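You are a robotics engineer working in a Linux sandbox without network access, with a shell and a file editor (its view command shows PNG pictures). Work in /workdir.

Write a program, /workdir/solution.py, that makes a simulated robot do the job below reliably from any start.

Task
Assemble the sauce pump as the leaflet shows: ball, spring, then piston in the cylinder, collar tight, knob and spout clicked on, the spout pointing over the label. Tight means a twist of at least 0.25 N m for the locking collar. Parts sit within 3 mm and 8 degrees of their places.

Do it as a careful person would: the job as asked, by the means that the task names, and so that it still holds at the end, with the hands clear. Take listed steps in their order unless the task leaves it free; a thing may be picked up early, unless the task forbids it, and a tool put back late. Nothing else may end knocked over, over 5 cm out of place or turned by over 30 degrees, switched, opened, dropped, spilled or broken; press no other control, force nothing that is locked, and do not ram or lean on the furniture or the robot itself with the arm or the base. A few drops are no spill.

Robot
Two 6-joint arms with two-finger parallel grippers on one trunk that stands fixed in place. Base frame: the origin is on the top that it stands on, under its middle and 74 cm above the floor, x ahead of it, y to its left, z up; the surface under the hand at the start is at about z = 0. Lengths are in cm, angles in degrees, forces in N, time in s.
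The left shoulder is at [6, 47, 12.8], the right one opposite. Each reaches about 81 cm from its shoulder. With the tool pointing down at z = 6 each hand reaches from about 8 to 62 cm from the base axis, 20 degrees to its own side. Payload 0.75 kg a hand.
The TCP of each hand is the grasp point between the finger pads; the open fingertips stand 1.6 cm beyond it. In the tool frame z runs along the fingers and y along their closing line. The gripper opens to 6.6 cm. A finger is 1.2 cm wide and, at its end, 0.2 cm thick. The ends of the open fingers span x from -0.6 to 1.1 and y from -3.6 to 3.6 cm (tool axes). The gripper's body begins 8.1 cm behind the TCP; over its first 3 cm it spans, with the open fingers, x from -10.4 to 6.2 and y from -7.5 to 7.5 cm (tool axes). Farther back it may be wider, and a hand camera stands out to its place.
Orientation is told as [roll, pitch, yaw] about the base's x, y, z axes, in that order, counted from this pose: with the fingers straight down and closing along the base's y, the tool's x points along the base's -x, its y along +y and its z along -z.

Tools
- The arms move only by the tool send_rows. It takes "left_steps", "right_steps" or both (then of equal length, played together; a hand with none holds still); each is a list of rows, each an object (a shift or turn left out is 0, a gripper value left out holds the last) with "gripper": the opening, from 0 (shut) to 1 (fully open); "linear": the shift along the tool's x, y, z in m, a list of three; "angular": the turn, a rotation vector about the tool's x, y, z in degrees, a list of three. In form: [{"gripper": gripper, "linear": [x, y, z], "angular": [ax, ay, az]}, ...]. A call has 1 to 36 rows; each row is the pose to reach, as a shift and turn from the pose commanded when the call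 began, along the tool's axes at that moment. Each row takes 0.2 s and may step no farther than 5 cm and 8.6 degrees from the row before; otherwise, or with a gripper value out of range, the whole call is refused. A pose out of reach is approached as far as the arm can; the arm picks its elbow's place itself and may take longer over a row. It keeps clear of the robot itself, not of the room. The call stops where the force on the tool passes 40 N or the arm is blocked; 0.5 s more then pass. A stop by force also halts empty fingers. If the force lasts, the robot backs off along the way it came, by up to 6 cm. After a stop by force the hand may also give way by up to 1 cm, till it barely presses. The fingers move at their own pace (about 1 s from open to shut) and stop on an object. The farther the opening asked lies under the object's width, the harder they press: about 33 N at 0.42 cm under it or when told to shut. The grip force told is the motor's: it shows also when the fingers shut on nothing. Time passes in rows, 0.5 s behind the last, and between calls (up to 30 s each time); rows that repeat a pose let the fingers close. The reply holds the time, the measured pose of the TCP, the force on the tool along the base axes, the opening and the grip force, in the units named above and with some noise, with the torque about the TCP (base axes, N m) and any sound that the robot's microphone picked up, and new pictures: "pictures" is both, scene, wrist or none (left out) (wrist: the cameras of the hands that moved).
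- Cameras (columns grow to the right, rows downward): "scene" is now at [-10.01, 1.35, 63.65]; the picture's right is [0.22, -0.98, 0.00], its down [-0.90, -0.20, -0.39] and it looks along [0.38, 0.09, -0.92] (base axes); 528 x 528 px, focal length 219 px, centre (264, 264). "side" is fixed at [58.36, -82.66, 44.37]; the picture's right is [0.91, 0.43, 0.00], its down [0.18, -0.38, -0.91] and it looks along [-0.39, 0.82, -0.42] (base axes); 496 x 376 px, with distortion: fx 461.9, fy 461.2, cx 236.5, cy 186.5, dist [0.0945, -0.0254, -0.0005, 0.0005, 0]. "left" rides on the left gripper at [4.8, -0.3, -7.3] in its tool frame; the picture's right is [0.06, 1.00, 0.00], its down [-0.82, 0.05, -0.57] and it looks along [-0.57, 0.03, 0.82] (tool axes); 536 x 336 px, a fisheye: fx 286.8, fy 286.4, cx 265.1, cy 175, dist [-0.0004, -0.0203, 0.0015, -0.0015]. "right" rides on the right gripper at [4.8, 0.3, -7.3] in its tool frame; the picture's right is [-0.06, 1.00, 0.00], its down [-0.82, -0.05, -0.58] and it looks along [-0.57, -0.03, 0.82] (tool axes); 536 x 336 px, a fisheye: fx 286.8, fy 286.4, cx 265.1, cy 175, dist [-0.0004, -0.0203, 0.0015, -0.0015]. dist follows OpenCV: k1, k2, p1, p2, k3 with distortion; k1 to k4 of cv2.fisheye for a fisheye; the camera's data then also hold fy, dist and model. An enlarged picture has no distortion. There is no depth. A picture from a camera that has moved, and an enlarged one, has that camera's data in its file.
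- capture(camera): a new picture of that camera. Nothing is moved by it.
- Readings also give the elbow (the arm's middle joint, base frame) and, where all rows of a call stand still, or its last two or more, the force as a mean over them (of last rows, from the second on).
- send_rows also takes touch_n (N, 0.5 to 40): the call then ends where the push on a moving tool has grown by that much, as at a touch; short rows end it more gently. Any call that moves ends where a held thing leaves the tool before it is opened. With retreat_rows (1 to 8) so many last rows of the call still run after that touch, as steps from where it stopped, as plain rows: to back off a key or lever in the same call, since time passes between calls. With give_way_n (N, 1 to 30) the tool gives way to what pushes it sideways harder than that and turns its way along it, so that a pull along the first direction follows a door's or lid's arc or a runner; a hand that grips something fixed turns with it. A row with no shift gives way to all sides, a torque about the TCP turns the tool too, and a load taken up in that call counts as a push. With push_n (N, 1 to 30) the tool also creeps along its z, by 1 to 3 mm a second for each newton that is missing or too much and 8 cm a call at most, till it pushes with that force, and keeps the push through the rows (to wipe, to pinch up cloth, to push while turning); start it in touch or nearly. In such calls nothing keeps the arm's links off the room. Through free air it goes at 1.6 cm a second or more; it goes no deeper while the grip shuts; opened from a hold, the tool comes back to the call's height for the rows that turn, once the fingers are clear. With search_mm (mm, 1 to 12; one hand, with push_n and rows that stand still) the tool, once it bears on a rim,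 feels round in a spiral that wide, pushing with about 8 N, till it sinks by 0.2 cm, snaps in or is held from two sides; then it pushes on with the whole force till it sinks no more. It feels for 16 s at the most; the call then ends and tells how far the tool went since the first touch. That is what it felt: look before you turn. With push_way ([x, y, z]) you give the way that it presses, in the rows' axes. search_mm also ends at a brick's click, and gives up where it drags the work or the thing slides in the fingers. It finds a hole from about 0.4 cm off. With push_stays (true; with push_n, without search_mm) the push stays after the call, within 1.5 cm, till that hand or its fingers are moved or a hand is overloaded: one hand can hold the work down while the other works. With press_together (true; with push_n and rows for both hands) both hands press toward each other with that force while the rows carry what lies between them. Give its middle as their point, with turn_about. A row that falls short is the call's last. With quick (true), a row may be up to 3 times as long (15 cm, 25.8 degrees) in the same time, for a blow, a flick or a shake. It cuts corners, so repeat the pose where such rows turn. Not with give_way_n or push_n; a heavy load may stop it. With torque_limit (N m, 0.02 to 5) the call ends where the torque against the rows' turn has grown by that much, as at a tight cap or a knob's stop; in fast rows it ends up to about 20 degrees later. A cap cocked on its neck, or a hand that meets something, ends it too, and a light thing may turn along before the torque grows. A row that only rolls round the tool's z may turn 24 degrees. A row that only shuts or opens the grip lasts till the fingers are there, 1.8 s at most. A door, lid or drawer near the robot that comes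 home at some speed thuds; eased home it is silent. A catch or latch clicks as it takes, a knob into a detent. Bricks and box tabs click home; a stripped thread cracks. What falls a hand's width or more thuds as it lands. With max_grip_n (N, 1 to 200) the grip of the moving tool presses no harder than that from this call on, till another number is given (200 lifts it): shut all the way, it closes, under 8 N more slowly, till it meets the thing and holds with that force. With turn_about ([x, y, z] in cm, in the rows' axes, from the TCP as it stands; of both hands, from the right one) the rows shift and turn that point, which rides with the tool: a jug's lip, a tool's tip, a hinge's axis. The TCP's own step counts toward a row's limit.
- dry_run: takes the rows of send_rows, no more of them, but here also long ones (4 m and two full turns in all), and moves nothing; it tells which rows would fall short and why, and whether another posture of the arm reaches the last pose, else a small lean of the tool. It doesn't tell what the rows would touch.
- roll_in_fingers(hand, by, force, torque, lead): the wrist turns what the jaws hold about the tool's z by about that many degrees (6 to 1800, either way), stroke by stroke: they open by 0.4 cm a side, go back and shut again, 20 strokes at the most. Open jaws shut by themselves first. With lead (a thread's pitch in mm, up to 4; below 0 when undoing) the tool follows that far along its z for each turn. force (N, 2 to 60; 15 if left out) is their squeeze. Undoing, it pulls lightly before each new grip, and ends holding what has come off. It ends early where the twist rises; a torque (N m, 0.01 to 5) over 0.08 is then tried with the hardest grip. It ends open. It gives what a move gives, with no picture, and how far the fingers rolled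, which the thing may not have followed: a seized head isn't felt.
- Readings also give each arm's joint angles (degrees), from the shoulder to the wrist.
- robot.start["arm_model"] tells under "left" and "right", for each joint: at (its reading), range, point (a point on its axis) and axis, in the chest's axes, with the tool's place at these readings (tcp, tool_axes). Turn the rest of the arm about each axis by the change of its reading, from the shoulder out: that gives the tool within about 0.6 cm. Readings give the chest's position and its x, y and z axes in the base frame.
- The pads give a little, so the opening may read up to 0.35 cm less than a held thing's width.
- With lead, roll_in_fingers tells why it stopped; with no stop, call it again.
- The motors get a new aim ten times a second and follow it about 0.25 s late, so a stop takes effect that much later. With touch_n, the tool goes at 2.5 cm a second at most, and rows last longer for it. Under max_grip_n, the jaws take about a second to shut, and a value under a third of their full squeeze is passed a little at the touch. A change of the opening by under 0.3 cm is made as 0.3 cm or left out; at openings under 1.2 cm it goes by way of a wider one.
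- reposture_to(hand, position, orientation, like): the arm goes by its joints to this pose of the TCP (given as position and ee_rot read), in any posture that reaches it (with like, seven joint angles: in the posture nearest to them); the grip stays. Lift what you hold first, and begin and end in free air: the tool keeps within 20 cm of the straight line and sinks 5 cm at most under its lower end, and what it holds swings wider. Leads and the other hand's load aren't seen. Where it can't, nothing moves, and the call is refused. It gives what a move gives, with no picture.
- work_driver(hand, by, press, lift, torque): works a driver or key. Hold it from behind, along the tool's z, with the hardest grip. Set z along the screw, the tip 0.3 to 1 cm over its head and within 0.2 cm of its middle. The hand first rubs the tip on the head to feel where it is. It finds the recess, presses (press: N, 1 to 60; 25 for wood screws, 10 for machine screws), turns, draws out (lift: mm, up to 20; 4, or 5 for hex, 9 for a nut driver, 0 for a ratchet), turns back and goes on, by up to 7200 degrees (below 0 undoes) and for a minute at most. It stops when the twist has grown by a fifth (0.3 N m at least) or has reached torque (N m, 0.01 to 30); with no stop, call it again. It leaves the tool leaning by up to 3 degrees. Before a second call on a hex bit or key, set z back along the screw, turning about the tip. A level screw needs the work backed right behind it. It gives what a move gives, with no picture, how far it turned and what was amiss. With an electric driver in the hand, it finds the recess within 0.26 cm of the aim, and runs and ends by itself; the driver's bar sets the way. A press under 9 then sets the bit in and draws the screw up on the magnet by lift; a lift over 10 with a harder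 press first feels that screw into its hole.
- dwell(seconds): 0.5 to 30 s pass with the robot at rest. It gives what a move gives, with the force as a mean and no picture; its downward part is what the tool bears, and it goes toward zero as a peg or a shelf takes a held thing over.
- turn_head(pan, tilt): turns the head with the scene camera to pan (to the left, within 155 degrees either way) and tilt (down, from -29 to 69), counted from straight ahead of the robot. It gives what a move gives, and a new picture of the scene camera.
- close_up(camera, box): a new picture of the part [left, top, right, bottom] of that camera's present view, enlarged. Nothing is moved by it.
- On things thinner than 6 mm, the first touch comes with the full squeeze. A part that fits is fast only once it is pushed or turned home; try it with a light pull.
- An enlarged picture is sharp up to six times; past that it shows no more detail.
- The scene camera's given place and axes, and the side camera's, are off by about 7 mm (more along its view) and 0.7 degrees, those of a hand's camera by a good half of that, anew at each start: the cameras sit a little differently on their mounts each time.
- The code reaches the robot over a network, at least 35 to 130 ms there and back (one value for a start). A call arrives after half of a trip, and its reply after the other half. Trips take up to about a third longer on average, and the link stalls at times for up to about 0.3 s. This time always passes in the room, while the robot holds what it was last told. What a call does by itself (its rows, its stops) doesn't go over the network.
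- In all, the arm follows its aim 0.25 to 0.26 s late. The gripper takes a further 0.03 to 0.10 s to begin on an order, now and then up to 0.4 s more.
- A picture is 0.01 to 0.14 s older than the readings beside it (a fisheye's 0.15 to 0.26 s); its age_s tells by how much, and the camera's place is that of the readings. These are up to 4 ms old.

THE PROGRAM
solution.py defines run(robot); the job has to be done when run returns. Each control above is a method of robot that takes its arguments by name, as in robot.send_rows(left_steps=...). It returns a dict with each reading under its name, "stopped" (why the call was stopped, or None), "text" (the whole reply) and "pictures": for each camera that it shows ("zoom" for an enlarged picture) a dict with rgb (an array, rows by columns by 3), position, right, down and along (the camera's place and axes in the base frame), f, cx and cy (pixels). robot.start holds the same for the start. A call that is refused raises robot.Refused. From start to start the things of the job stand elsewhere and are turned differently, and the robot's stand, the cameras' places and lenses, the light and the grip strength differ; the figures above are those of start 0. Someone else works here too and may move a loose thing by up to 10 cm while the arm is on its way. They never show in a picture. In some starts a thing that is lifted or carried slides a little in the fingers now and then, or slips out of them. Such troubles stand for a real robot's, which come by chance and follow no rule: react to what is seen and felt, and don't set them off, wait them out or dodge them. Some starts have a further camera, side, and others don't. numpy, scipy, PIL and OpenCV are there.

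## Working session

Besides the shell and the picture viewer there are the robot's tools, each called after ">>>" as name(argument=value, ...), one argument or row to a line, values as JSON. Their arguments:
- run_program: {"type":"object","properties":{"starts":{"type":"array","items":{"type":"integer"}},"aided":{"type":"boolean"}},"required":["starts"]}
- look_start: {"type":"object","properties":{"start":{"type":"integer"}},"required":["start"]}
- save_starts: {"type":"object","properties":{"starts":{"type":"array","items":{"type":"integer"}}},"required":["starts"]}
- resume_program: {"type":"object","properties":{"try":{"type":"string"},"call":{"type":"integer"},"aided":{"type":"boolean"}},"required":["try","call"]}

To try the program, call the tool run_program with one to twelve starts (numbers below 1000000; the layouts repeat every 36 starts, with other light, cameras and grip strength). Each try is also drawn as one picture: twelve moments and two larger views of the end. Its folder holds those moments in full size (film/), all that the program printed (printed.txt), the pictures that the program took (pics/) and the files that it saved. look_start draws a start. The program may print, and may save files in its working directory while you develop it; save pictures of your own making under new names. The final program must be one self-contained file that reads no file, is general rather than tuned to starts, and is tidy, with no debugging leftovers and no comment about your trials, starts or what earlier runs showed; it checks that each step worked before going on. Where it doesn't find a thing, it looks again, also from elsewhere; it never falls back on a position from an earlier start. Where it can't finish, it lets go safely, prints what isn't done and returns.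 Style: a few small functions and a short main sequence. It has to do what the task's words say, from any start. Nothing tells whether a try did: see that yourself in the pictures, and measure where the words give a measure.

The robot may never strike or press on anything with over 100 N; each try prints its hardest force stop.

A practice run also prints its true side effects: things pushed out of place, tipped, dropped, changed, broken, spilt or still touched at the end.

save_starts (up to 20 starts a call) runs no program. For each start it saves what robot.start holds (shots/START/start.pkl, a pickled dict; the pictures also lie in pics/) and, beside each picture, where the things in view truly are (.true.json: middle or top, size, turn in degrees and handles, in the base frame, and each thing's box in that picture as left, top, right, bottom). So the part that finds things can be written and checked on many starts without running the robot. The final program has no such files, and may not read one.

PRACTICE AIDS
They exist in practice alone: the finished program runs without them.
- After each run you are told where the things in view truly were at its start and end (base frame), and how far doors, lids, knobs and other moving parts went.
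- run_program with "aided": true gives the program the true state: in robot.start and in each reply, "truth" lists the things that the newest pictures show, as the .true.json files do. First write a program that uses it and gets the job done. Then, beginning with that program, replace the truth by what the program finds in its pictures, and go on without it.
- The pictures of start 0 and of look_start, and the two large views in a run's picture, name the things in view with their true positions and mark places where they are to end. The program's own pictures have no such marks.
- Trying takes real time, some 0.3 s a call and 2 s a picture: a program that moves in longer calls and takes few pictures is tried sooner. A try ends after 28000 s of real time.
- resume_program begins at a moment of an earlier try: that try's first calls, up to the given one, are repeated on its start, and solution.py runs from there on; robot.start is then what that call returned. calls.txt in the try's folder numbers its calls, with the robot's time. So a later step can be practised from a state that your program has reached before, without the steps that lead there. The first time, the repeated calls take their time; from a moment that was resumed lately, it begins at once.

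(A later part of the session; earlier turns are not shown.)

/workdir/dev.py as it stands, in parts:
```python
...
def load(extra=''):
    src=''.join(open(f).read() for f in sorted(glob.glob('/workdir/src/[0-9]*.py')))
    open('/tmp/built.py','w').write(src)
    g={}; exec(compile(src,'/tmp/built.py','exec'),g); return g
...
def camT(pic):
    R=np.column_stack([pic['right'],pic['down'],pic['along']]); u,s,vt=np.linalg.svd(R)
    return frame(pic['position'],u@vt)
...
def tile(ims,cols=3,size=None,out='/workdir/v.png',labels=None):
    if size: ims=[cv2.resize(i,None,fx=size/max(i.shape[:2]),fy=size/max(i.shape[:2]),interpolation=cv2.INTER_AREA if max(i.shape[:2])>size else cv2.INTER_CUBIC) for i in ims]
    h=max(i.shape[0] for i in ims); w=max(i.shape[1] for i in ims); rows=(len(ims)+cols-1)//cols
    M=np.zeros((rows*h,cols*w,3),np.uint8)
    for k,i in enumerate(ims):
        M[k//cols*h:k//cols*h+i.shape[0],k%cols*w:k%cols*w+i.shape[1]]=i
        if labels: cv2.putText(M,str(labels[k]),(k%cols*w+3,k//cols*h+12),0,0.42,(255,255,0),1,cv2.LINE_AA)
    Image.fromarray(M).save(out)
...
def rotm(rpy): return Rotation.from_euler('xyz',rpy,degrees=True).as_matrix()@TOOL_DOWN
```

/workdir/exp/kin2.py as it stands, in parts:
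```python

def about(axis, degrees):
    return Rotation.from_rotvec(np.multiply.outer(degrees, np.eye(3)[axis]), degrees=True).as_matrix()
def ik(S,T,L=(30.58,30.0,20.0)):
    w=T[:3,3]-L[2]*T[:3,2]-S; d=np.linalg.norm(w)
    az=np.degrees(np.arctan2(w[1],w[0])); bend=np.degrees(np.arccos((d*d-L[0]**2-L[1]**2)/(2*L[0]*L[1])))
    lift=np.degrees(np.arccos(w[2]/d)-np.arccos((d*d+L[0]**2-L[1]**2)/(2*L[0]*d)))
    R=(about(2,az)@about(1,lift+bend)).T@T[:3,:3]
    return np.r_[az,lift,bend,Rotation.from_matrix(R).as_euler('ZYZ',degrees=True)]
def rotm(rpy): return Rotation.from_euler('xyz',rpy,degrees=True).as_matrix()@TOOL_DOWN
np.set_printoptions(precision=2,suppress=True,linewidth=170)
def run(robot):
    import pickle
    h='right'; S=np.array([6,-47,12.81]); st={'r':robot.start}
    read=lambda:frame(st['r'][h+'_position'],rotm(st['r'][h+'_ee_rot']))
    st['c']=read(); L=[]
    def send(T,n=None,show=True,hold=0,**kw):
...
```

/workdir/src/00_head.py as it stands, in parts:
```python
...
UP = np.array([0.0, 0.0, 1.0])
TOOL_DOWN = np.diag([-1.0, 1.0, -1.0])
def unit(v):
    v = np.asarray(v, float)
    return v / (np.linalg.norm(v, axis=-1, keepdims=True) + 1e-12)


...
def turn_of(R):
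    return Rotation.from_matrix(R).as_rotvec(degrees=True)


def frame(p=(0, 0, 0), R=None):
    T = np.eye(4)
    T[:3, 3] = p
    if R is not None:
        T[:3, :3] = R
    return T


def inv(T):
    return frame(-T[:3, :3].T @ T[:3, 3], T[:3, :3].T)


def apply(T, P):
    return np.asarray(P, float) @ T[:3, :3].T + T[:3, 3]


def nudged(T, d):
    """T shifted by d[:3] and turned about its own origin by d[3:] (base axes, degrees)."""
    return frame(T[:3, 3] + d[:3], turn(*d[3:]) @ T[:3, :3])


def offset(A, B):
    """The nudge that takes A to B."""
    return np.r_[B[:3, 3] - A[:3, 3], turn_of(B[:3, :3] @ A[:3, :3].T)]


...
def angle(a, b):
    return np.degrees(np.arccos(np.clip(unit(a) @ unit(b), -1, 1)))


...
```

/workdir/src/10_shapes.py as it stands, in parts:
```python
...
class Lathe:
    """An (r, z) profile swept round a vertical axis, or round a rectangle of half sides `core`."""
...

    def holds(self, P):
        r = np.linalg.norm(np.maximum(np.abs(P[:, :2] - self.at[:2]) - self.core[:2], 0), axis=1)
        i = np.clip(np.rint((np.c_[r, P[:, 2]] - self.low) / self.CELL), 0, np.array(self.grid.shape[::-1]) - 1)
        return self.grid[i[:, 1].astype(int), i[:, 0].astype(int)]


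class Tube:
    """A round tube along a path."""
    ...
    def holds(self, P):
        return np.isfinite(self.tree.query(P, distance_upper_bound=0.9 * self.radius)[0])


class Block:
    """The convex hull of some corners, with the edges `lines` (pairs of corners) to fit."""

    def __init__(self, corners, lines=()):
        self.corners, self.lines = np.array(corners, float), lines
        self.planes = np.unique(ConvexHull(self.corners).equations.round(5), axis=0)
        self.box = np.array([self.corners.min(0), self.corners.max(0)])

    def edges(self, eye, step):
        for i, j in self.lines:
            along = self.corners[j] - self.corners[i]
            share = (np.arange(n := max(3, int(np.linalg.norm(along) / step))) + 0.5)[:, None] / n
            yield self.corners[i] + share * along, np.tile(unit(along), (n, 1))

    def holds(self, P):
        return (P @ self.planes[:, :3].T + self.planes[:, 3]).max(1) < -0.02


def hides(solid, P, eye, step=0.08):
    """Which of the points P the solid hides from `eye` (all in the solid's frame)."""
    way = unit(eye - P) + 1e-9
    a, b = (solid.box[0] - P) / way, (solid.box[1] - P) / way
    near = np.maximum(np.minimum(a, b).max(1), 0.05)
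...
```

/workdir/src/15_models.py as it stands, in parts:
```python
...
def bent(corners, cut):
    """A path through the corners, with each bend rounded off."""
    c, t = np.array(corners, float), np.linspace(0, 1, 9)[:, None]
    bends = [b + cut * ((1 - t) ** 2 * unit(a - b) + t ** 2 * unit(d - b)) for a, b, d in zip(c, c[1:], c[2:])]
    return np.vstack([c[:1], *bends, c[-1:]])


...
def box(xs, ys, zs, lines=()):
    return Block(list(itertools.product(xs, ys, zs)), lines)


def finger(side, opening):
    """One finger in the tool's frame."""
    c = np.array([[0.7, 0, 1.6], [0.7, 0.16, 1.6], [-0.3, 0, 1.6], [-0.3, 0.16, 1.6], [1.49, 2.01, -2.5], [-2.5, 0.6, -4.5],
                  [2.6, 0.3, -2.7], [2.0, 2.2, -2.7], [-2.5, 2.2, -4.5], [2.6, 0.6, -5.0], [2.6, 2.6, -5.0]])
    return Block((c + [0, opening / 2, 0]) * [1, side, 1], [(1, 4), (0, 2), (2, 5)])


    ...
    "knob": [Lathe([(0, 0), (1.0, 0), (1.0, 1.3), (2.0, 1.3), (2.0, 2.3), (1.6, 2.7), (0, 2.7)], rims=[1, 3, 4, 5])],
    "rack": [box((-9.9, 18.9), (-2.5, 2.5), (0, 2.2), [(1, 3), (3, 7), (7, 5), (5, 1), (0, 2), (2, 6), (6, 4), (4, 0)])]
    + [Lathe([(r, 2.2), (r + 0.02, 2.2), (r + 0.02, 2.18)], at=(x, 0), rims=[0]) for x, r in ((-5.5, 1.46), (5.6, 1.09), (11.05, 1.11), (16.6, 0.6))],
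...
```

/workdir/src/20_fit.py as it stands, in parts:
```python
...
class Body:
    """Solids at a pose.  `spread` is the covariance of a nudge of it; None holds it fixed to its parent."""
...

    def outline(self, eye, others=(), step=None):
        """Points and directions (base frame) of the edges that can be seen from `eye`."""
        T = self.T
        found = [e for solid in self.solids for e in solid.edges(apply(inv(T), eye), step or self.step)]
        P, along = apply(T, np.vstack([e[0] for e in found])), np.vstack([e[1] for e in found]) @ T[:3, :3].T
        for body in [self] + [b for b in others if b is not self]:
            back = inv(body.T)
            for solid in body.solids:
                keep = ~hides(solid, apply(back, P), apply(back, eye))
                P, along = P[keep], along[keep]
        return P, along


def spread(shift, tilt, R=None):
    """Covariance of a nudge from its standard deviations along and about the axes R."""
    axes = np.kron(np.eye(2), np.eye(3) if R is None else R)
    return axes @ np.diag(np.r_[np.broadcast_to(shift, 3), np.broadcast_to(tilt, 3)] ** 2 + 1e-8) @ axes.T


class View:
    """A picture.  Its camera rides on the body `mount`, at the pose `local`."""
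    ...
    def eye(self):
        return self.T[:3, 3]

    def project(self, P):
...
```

View /workdir/v.png

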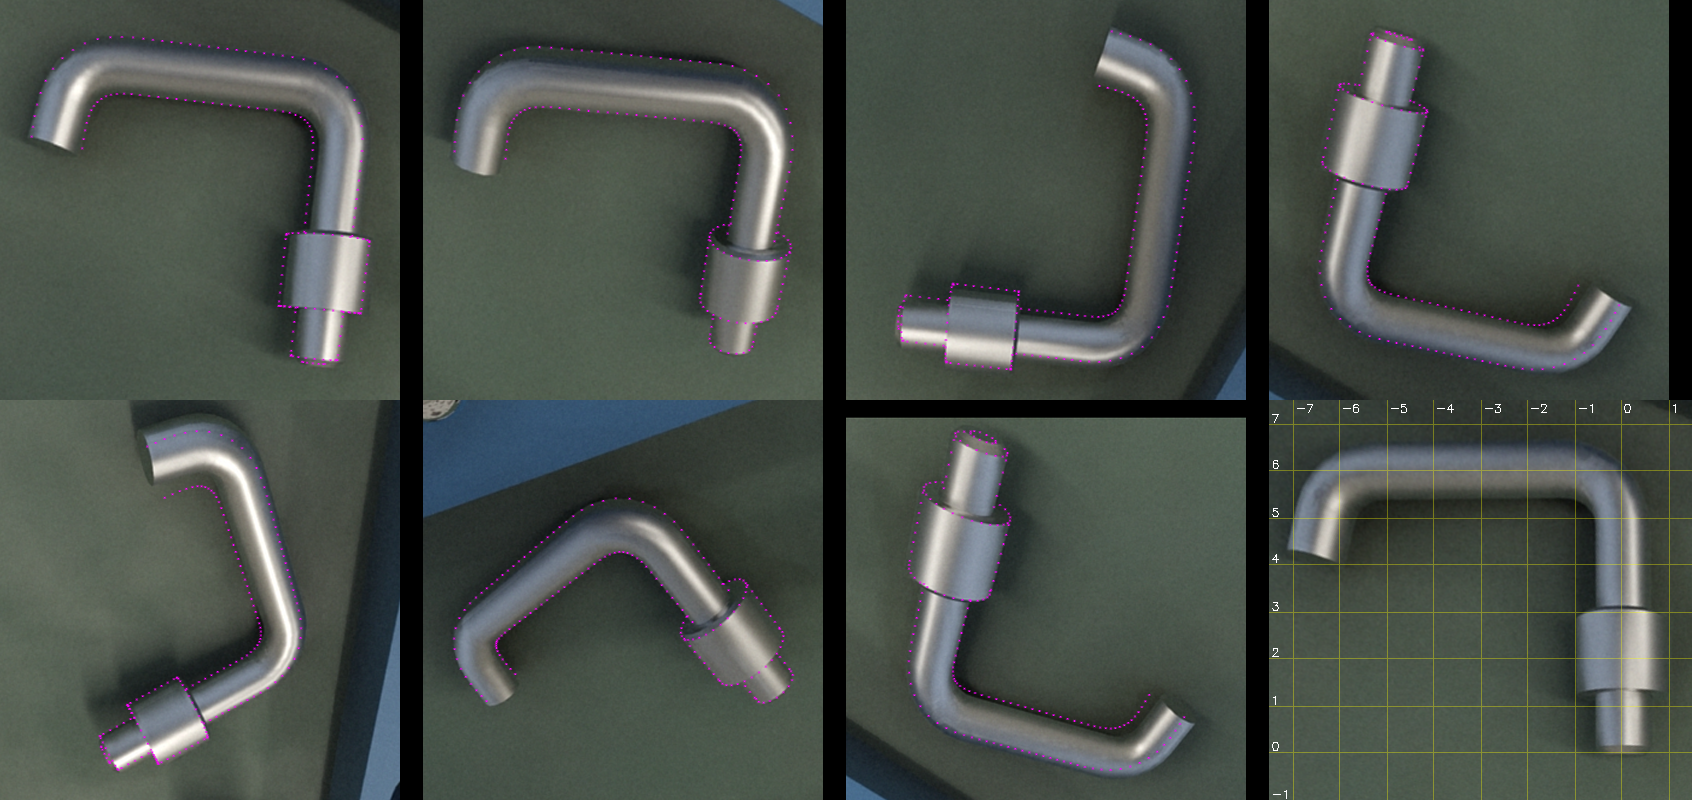

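```bash
cd /workdir; python3 - <<'E'
import re
s=open('src/00_head.py').read()
s=s.replace('''def frame(p=(0, 0, 0), R=None):
    T = np.eye(4)
    T[:3, 3] = p
    if R is not None:
        T[:3, :3] = R
    return T
''','''def about(axis, degrees):
    """Poses turned about one of the three axes, one for each angle."""
    a, (i, j) = np.radians(degrees), ((axis + 1) % 3, (axis + 2) % 3)
    T = np.tile(np.eye(4), (*np.shape(a), 1, 1))
    T[..., i, i], T[..., i, j], T[..., j, i], T[..., j, j] = np.cos(a), -np.sin(a), np.sin(a), np.cos(a)
    return T


def frame(p=(0, 0, 0), R=None):
    T = np.eye(4)
    T[:3, 3] = p
    if R is not None:
        T[:3, :3] = R
    return T
''')
s=s.replace('''    return np.asarray(P, float) @ T[:3, :3].T + T[:3, 3]
''','''    return np.asarray(P, float) @ T[:3, :3].T + T[:3, 3]
''')
open('src/00_head.py','w').write(s)

s=open('src/10_shapes.py').read()
s=s.replace('''    def holds(self, P):
        r = np.linalg.norm(np.maximum(np.abs(P[:, :2] - self.at[:2]) - self.core[:2], 0), axis=1)
        i = np.clip(np.rint((np.c_[r, P[:, 2]] - self.low) / self.CELL), 0, np.array(self.grid.shape[::-1]) - 1)
        return self.grid[i[:, 1].astype(int), i[:, 0].astype(int)]
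''','''    def radius(self, P):
        return np.linalg.norm(np.maximum(np.abs(P[:, :2] - self.at[:2]) - self.core[:2], 0), axis=1)

    def holds(self, P):
        i = np.clip(np.rint((np.c_[self.radius(P), P[:, 2]] - self.low) / self.CELL), 0, np.array(self.grid.shape[::-1]) - 1)
        return self.grid[i[:, 1].astype(int), i[:, 0].astype(int)]

    def gap(self, P):
        beside, beyond = self.radius(P) - self.profile[:, 0].max(), np.maximum(self.box[0, 2] - P[:, 2], P[:, 2] - self.box[1, 2])
        return np.where((beside > 0) & (beyond > 0), np.hypot(beside, beyond), np.maximum(beside, beyond))
''')
s=s.replace('''        return np.isfinite(self.tree.query(P, distance_upper_bound=0.9 * self.radius)[0])
''','''        return np.isfinite(self.tree.query(P, distance_upper_bound=0.9 * self.radius)[0])

    def gap(self, P):
        return self.tree.query(P, distance_upper_bound=6)[0] - self.radius


class Ball:
    """A ball that stands on the origin."""

    def __init__(self, radius):
        self.radius, self.box = radius, radius * np.array([[-1, -1, 0], [1, 1, 2]])

    def edges(self, eye, step):
        way = eye - self.radius * UP
        lean, first = self.radius / np.linalg.norm(way), unit(np.cross(way, [1, 0.01, 0]))
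        a = np.arange(0, 2 * np.pi, step / self.radius / 2)[:, None]
        out = np.cos(a) * first + np.sin(a) * np.cross(unit(way), first)
        yield self.radius * (UP + lean * unit(way) + np.sqrt(1 - lean ** 2) * out), np.cross(unit(way), out)

    def holds(self, P):
        return self.gap(P) < -0.04

    def gap(self, P):
        return np.linalg.norm(P - self.radius * UP, axis=1) - self.radius
''')
s=s.replace('''        return (P @ self.planes[:, :3].T + self.planes[:, 3]).max(1) < -0.02
''','''        return self.gap(P) < -0.02

    def gap(self, P):
        return (P @ self.planes[:, :3].T + self.planes[:, 3]).max(1)
''')
open('src/10_shapes.py','w').write(s)

s=open('src/15_models.py').read()
s=s.replace('''    "rack": [box(''','''    "ball": [Ball(0.8)],
    "spout": [Lathe([(0, 0), (0.42, 0), (0.54, 0.14), (0.54, 1.25), (0.95, 1.25), (0.95, 2.85), (0, 2.85)], rims=[2, 4, 5]),
              Tube(bent([(0, 0, 2.85), (0, 0, 6), (0, -5.88, 6), (0, -6.28, 4.1)], 1.36), 0.52)],
    "rack": [box((15.7, 17.7), (-5, -2.5), (0, 7.5)), box(''')
open('src/15_models.py','w').write(s)
E
cat > src/30_arm.py <<'E'

# ---------------------------------------------------------------- the arms


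class Trouble(Exception):
    """A step did not go as planned."""


def camera_pose(picture):
    u, _, vt = np.linalg.svd(np.column_stack([picture["right"], picture["down"], picture["along"]]))
    return frame(picture["position"], u @ vt)


def balls(xs, ys, zs, radius):
    return np.array([(*p, radius) for p in itertools.product(xs, ys, zs)])


BULK = np.vstack([balls((-1.5, 1.5), np.linspace(-6, 6, 7), [-9.6], 1.7), balls([4.8], [0], (-7.6, -9.5), 1.6),
                  balls((-8.2, -5.2), (-1.2, 1.2), (-10.4, -13.5), 2.4), balls([0], [0], (-12, -16, -20), 4)])


def hand_balls(opening):
    """Balls (x, y, z, radius) that fill out the hand, in the tool's frame."""
    one = np.vstack([balls(np.linspace(a + r, b - r, n), [opening / 2 + r], [z], r) for z, a, b, r, n in (
        (1.5, -0.3, 0.7, 0.1, 3), (0.8, -0.6, 1.1, 0.25, 3), (0, -0.9, 1.4, 0.45, 3), (-1.2, -1.4, 2, 0.75, 3),
        (-2.8, -2, 2.6, 1.15, 3), (-4.6, -2.6, 2.6, 1.3, 3), (-6.6, -2.8, 2.8, 1.6, 2))])
    return np.vstack([one, one * [1, -1, 1, 1], BULK])


class Arm:
    """One arm.  Joints: waist, upper arm from the vertical, elbow, and the wrist's roll, pitch and roll.

    The true hand lies off the read one.  `error` holds what the pictures have taught about that: the joints'
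    offsets, their sag under gravity, and a shift of the shoulder.
    """
    SLACK = np.array([0.15, 1.1, 0.5, 0.2, 0.0, 0.15])
    DRIFT = np.array([0.08, 0.1, 0.12, 0.25, 0.25, 0.2] + 7 * [0])

    def __init__(self, robot, name):
        self.robot, self.name, self.side = robot, name, 1 if name == "left" else -1
        model = robot.start["arm_model"][name]
        corners = np.array([model["point"][i] for i in (1, 3, 5)] + [model["tcp"]])
        self.shoulder, self.links = corners[0] + robot.start["chest position"], np.linalg.norm(np.diff(corners, axis=0), axis=1)
        self.limits = np.array([sorted((-75 * self.side, 70 * self.side)), (-70, 79), (14, 158), (-125, 125), (18, 123), (-171, 171)])
        self.error, self.cover = np.zeros(13), np.diag(np.array([1, 1, 1, 2.5, 2.5, 2.5, 0.7, 0.7, 0.7, 0.7, 0.9, 0.9, 0.7]) ** 2)
        self.hand, self.load, self.way, self.q = Body("hand", [], np.eye(4), step=0.15), None, np.zeros(6), None
        self.note(robot.start)
        self.lens = robot.start["pictures"][name]
        self.mount, self.lens_shift = inv(self.read) @ camera_pose(self.lens), np.zeros(3)

    # Kinematics, for one pose or for many.

    def chain(self, q):
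        """The poses of the elbow, the wrist and the tool."""
        q = np.moveaxis(q, -1, 0)
        elbow = frame(self.shoulder) @ about(2, q[0]) @ about(1, q[1]) @ frame(self.links[0] * UP)
        wrist = elbow @ about(1, q[2]) @ frame(self.links[1] * UP)
        return elbow, wrist, wrist @ about(2, q[3]) @ about(1, q[4]) @ about(2, q[5]) @ frame(self.links[2] * UP)

    def joints(self, T):
        a, b, c = self.links
        x, y, z = np.moveaxis(T[..., :3, 3] - c * T[..., :3, 2] - self.shoulder, -1, 0)
        d = np.sqrt(x * x + y * y + z * z)
        waist, lift, bend = np.degrees([np.arctan2(y, x), np.arccos(z / d) - np.arccos(np.clip((d * d + a * a - b * b) / (2 * a * d), -1, 1)),
                                        np.arccos(np.clip((d * d - a * a - b * b) / (2 * a * b), -1, 1))])
        R = about(1, -lift - bend) @ about(2, -waist) @ T
        wrist = np.degrees([np.arctan2(R[..., 1, 2], R[..., 0, 2]), np.arccos(np.clip(R[..., 2, 2], -1, 1)), np.arctan2(R[..., 2, 1], -R[..., 2, 0])])
        return np.stack([waist, lift, bend, *wrist], -1)

    def offsets(self, q, error):
        lift, fore, roll, pitch = np.radians([q[..., 1], q[..., 1] + q[..., 2], q[..., 3], q[..., 4]])
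        weight = [0 * lift, np.sin(lift) + 0.6 * np.sin(fore), np.sin(fore), -np.sin(fore) * np.sin(roll) * np.sin(pitch),
                  np.sin(fore) * np.cos(roll) * np.cos(pitch) + np.cos(fore) * np.sin(pitch), 0 * lift]
        return error[:6] + np.stack(weight, -1) * np.r_[0, error[6:10], 0]

    def true(self, q, error=None):
        """Where the hand truly is at these readings."""
        error = self.error if error is None else error
        return frame(error[10:]) @ self.chain(q + self.offsets(q, error))[2]

    def aim(self, T):
        """The readings at which the hand truly is at T."""
        q = self.joints(frame(-self.error[10:]) @ T)
        return q - self.offsets(q - self.offsets(q, self.error), self.error)

    def strain(self, T):
        """How near T takes the joints to their limits; infinite where it is out of reach."""
        q = self.aim(T)
        room = np.minimum(q - self.limits[:, 0], self.limits[:, 1] - q)
        return np.where(room.min(-1) > 0, np.sum(3 * np.exp(-np.abs(room) / [2, 5, 10, 25, 6, 25]), -1), np.inf)

    def room(self, T, things, opening=None, loaded=False):
        """The least gap between the arm, with the hand at each of the poses T, and the table or the things."""
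        filling = hand_balls(self.width if opening is None else opening)
        if loaded and self.load:
            P = apply(self.load.local, self.load.hull())
            filling = np.vstack([filling, np.c_[P, np.zeros(len(P))]])
        elbow, wrist = (link[:, None, :3, 3] for link in self.chain(self.joints(T))[:2])
        P = np.concatenate([filling[:, :3] @ T[:, :3, :3].transpose(0, 2, 1) + T[:, None, :3, 3],
                            elbow + np.linspace(0, 0.85, 6)[:, None] * (wrist - elbow)], 1)
        radius, gap = np.r_[filling[:, 3], np.full(6, 4)], P[..., 2].ravel()
        for thing in things:
            if thing is not self.load:
                gap = np.minimum(gap, thing.gap(P.reshape(-1, 3)))
        return (gap.reshape(P.shape[:2]) - radius).min(1)

    # Learning from pictures.

    def slopes(self):
        T = self.true(self.q)
        return np.column_stack([offset(T, self.true(self.q, self.error + 0.01 * e)) / 0.01 for e in np.eye(13)])

    def doubt(self):
        J = self.slopes()
        return J @ self.cover @ J.T + spread(0.003, 0.003)

    def learn(self, cover):
        """Takes over the hand's fitted pose, which is known to within `cover`."""
        before = self.doubt()
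        gain = self.cover @ self.slopes().T @ np.linalg.inv(before)
        self.cover = self.cover - gain @ (before - cover) @ gain.T
        for _ in range(3):
            self.error = self.error + gain @ offset(self.true(self.q), self.hand.T)
        self.hand.T = self.true(self.q)

    def view(self, P):
        """A new picture of the hand's camera that takes in the points P, enlarged as far as they allow."""
        wide = View(self.lens, self.hand, frame(self.lens_shift) @ self.mount)
        uv = np.clip(wide.project(P), 0, wide.size)
        half = max(np.ptp(uv, axis=0).max() / 2 + 5, 45)
        if 2 * half > 0.9 * wide.size.min():
            picture = self.robot.capture(camera=self.name)["pictures"][self.name]
        else:
            middle = np.clip((uv.min(0) + uv.max(0)) / 2, half, wide.size - half)
            picture = self.robot.close_up(camera=self.name, box=[int(v) for v in (*middle - half, *middle + half)])["pictures"]["zoom"]
        camera, R = camera_pose(picture), self.read[:3, :3]
        self.place(frame(camera[:3, 3] - R @ self.mount[:3, 3], R))
        return View(picture, self.hand, frame(self.lens_shift) @ inv(self.read) @ camera)

    # Moving.

    def place(self, read):
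        q = self.joints(read)
        if self.q is not None:
            self.cover = self.cover + np.diag(self.DRIFT ** 2) * min(np.abs(q - self.q).max() / 30, 1)
        self.read, self.q = read, q
        self.hand.T = self.true(q)

    def note(self, reply):
        R = Rotation.from_euler("xyz", reply[self.name + "_ee_rot"], degrees=True).as_matrix() @ TOOL_DOWN
        self.reply, self.width = reply, reply[self.name + "_width"]
        self.hand.solids = [finger(side, self.width) for side in (1, -1)]
        self.place(frame(reply[self.name + "_position"], R))
        return reply

    def send(self, path, **options):
        """Sends the joints along `path`, adding the slack of each joint that turns back."""
        extra, rows = np.zeros(6), []
        for before, q in zip([self.q, *path], path):
            way = np.where(np.abs(q - before) > 0.06, np.sign(q - before), self.way)
            extra, self.way = extra + (way - self.way) * self.SLACK / 2, way
            step = inv(self.read) @ self.chain(q + extra)[2]
            rows.append({"linear": (step[:3, 3] / 100).tolist(), "angular": turn_of(step[:3, :3]).tolist()})
        return self.note(self.robot.send_rows(**{self.name + "_steps": rows}, **options))

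    def follow(self, path):
        while len(path):
            stopped = self.send(path[:14])["stopped"]
            if stopped:
                raise Trouble(f"the {self.name} arm was stopped: {stopped}")
            path = path[14:]

    def line(self, T, step=1.5):
        """The joints' path for a straight move of the hand."""
        d = offset(self.hand.T, T)
        count = int(max(np.linalg.norm(d[:3]) / step, np.linalg.norm(d[3:]) / 4)) + 1
        poses = np.array([nudged(self.hand.T, d * (k + 1) / count) for k in range(count)])
        path = self.aim(poses)
        if np.any(path < self.limits[:, 0] - 3) or np.any(path > self.limits[:, 1] + 3):
            raise Trouble(f"the {self.name} arm does not reach that far")
        return path

    def move(self, T, within=0.4, tries=3, tip=(0, 0, 0)):
        """Moves straight to T, and corrects till the point `tip` of the hand is that near its place."""
        for _ in range(tries):
            miss = apply(T, tip) - apply(self.hand.T, tip)
            if np.linalg.norm(miss * [1, 1, 0.5]) < within and np.linalg.norm(offset(self.hand.T, T)[3:]) < 1.5:
                return
            self.follow(self.line(T))

    def swing(self, *corners):
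        """The joints' path through the corners, in steps that one row may take."""
        path = []
        for a, b in zip(corners, corners[1:]):
            count = int(np.abs(b - a) @ [1.9, 1.9, 1.5, 0.9, 0.9, 0.7] / 6.5) + 1
            path += [a + (b - a) * (k + 1) / count for k in range(count) if np.any(a != b)]
        return np.array(path)

    def travel(self, T, things):
        """Goes to T by the joints, lifting the arm on the way as far as the things call for."""
        goal, lift = self.aim(T), np.array([0, -9.0, 0, 0, 0, 0])
        for up, down in sorted(itertools.product(range(6), repeat=2), key=lambda pair: sum(pair) + 0.5 * max(pair)):
            path = self.swing(self.q, self.q + up * lift, goal + down * lift, goal)
            poses = self.true(np.vstack([self.q, path]))
            room, places = self.room(poses, things, loaded=True), poses[:, :3, 3]
            need = np.minimum(*[room[end] + 0.3 * np.linalg.norm(places - places[end], axis=1) for end in (0, -1)])
            if np.all(room > np.minimum(need, 3) - 0.3) and path[:, 1].min() > self.limits[1, 0]:
                self.follow(path)
                return self.move(T, 0.8)
        raise Trouble(f"the {self.name} arm finds no free way")

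    def grip(self, opening, force=200):
        row = {"gripper": float(np.clip(opening / 6.6, 0, 1))}
        self.note(self.robot.send_rows(**{self.name + "_steps": [row]}, max_grip_n=force))
        return self.width
E
python3 - <<'E'
s=open('/workdir/src/20_fit.py').read()
s=s.replace('''    def outline(self, eye, others=(), step=None):''','''    def corners(self):
        return apply(self.T, [c for solid in self.solids for c in itertools.product(*solid.box.T)])

    def hull(self):
        """Some points all over the body, in its own frame."""
        return np.vstack([e[0] for solid in self.solids for e in solid.edges(np.array([30.0, 40.0, 50.0]), 1.2)])

    def gap(self, P):
        local = apply(inv(self.T), P)
        return np.min([solid.gap(local) for solid in self.solids], 0)

    def outline(self, eye, others=(), step=None):''')
open('/workdir/src/20_fit.py','w').write(s)
E
cat > p3.py <<'E'
from dev import *
D=pickle.load(open('runs/012_start19/d.pkl','rb')); ims=[]
for d in D[:4:3]+D[1:2]:
    p=d['pic']; v=View(p,Body('c',[],camT(p)),np.eye(4)); T=frame(d['read']['right_position'],rotm(d['read']['right_ee_rot']))
    B=hand_balls(d['read']['right_width']); P=apply(T,B[:,:3]); uv=v.project(P); im=cv2.resize(np.clip((p['rgb']/255.)**0.6*255,0,255).astype(np.uint8),None,fx=3,fy=3,interpolation=cv2.INTER_CUBIC)
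    for u,r,q in zip(uv,B[:,3],P): cv2.circle(im,tuple((u*3).astype(int).tolist()),int(3*r*p['f']/((q-v.eye)@v.T[:3,2])),(255,0,255),1)
    ims.append(im[100:950,550:1300])
tile(ims,3,size=640)
E
python3 p3.py
```

```text
(no output)
```

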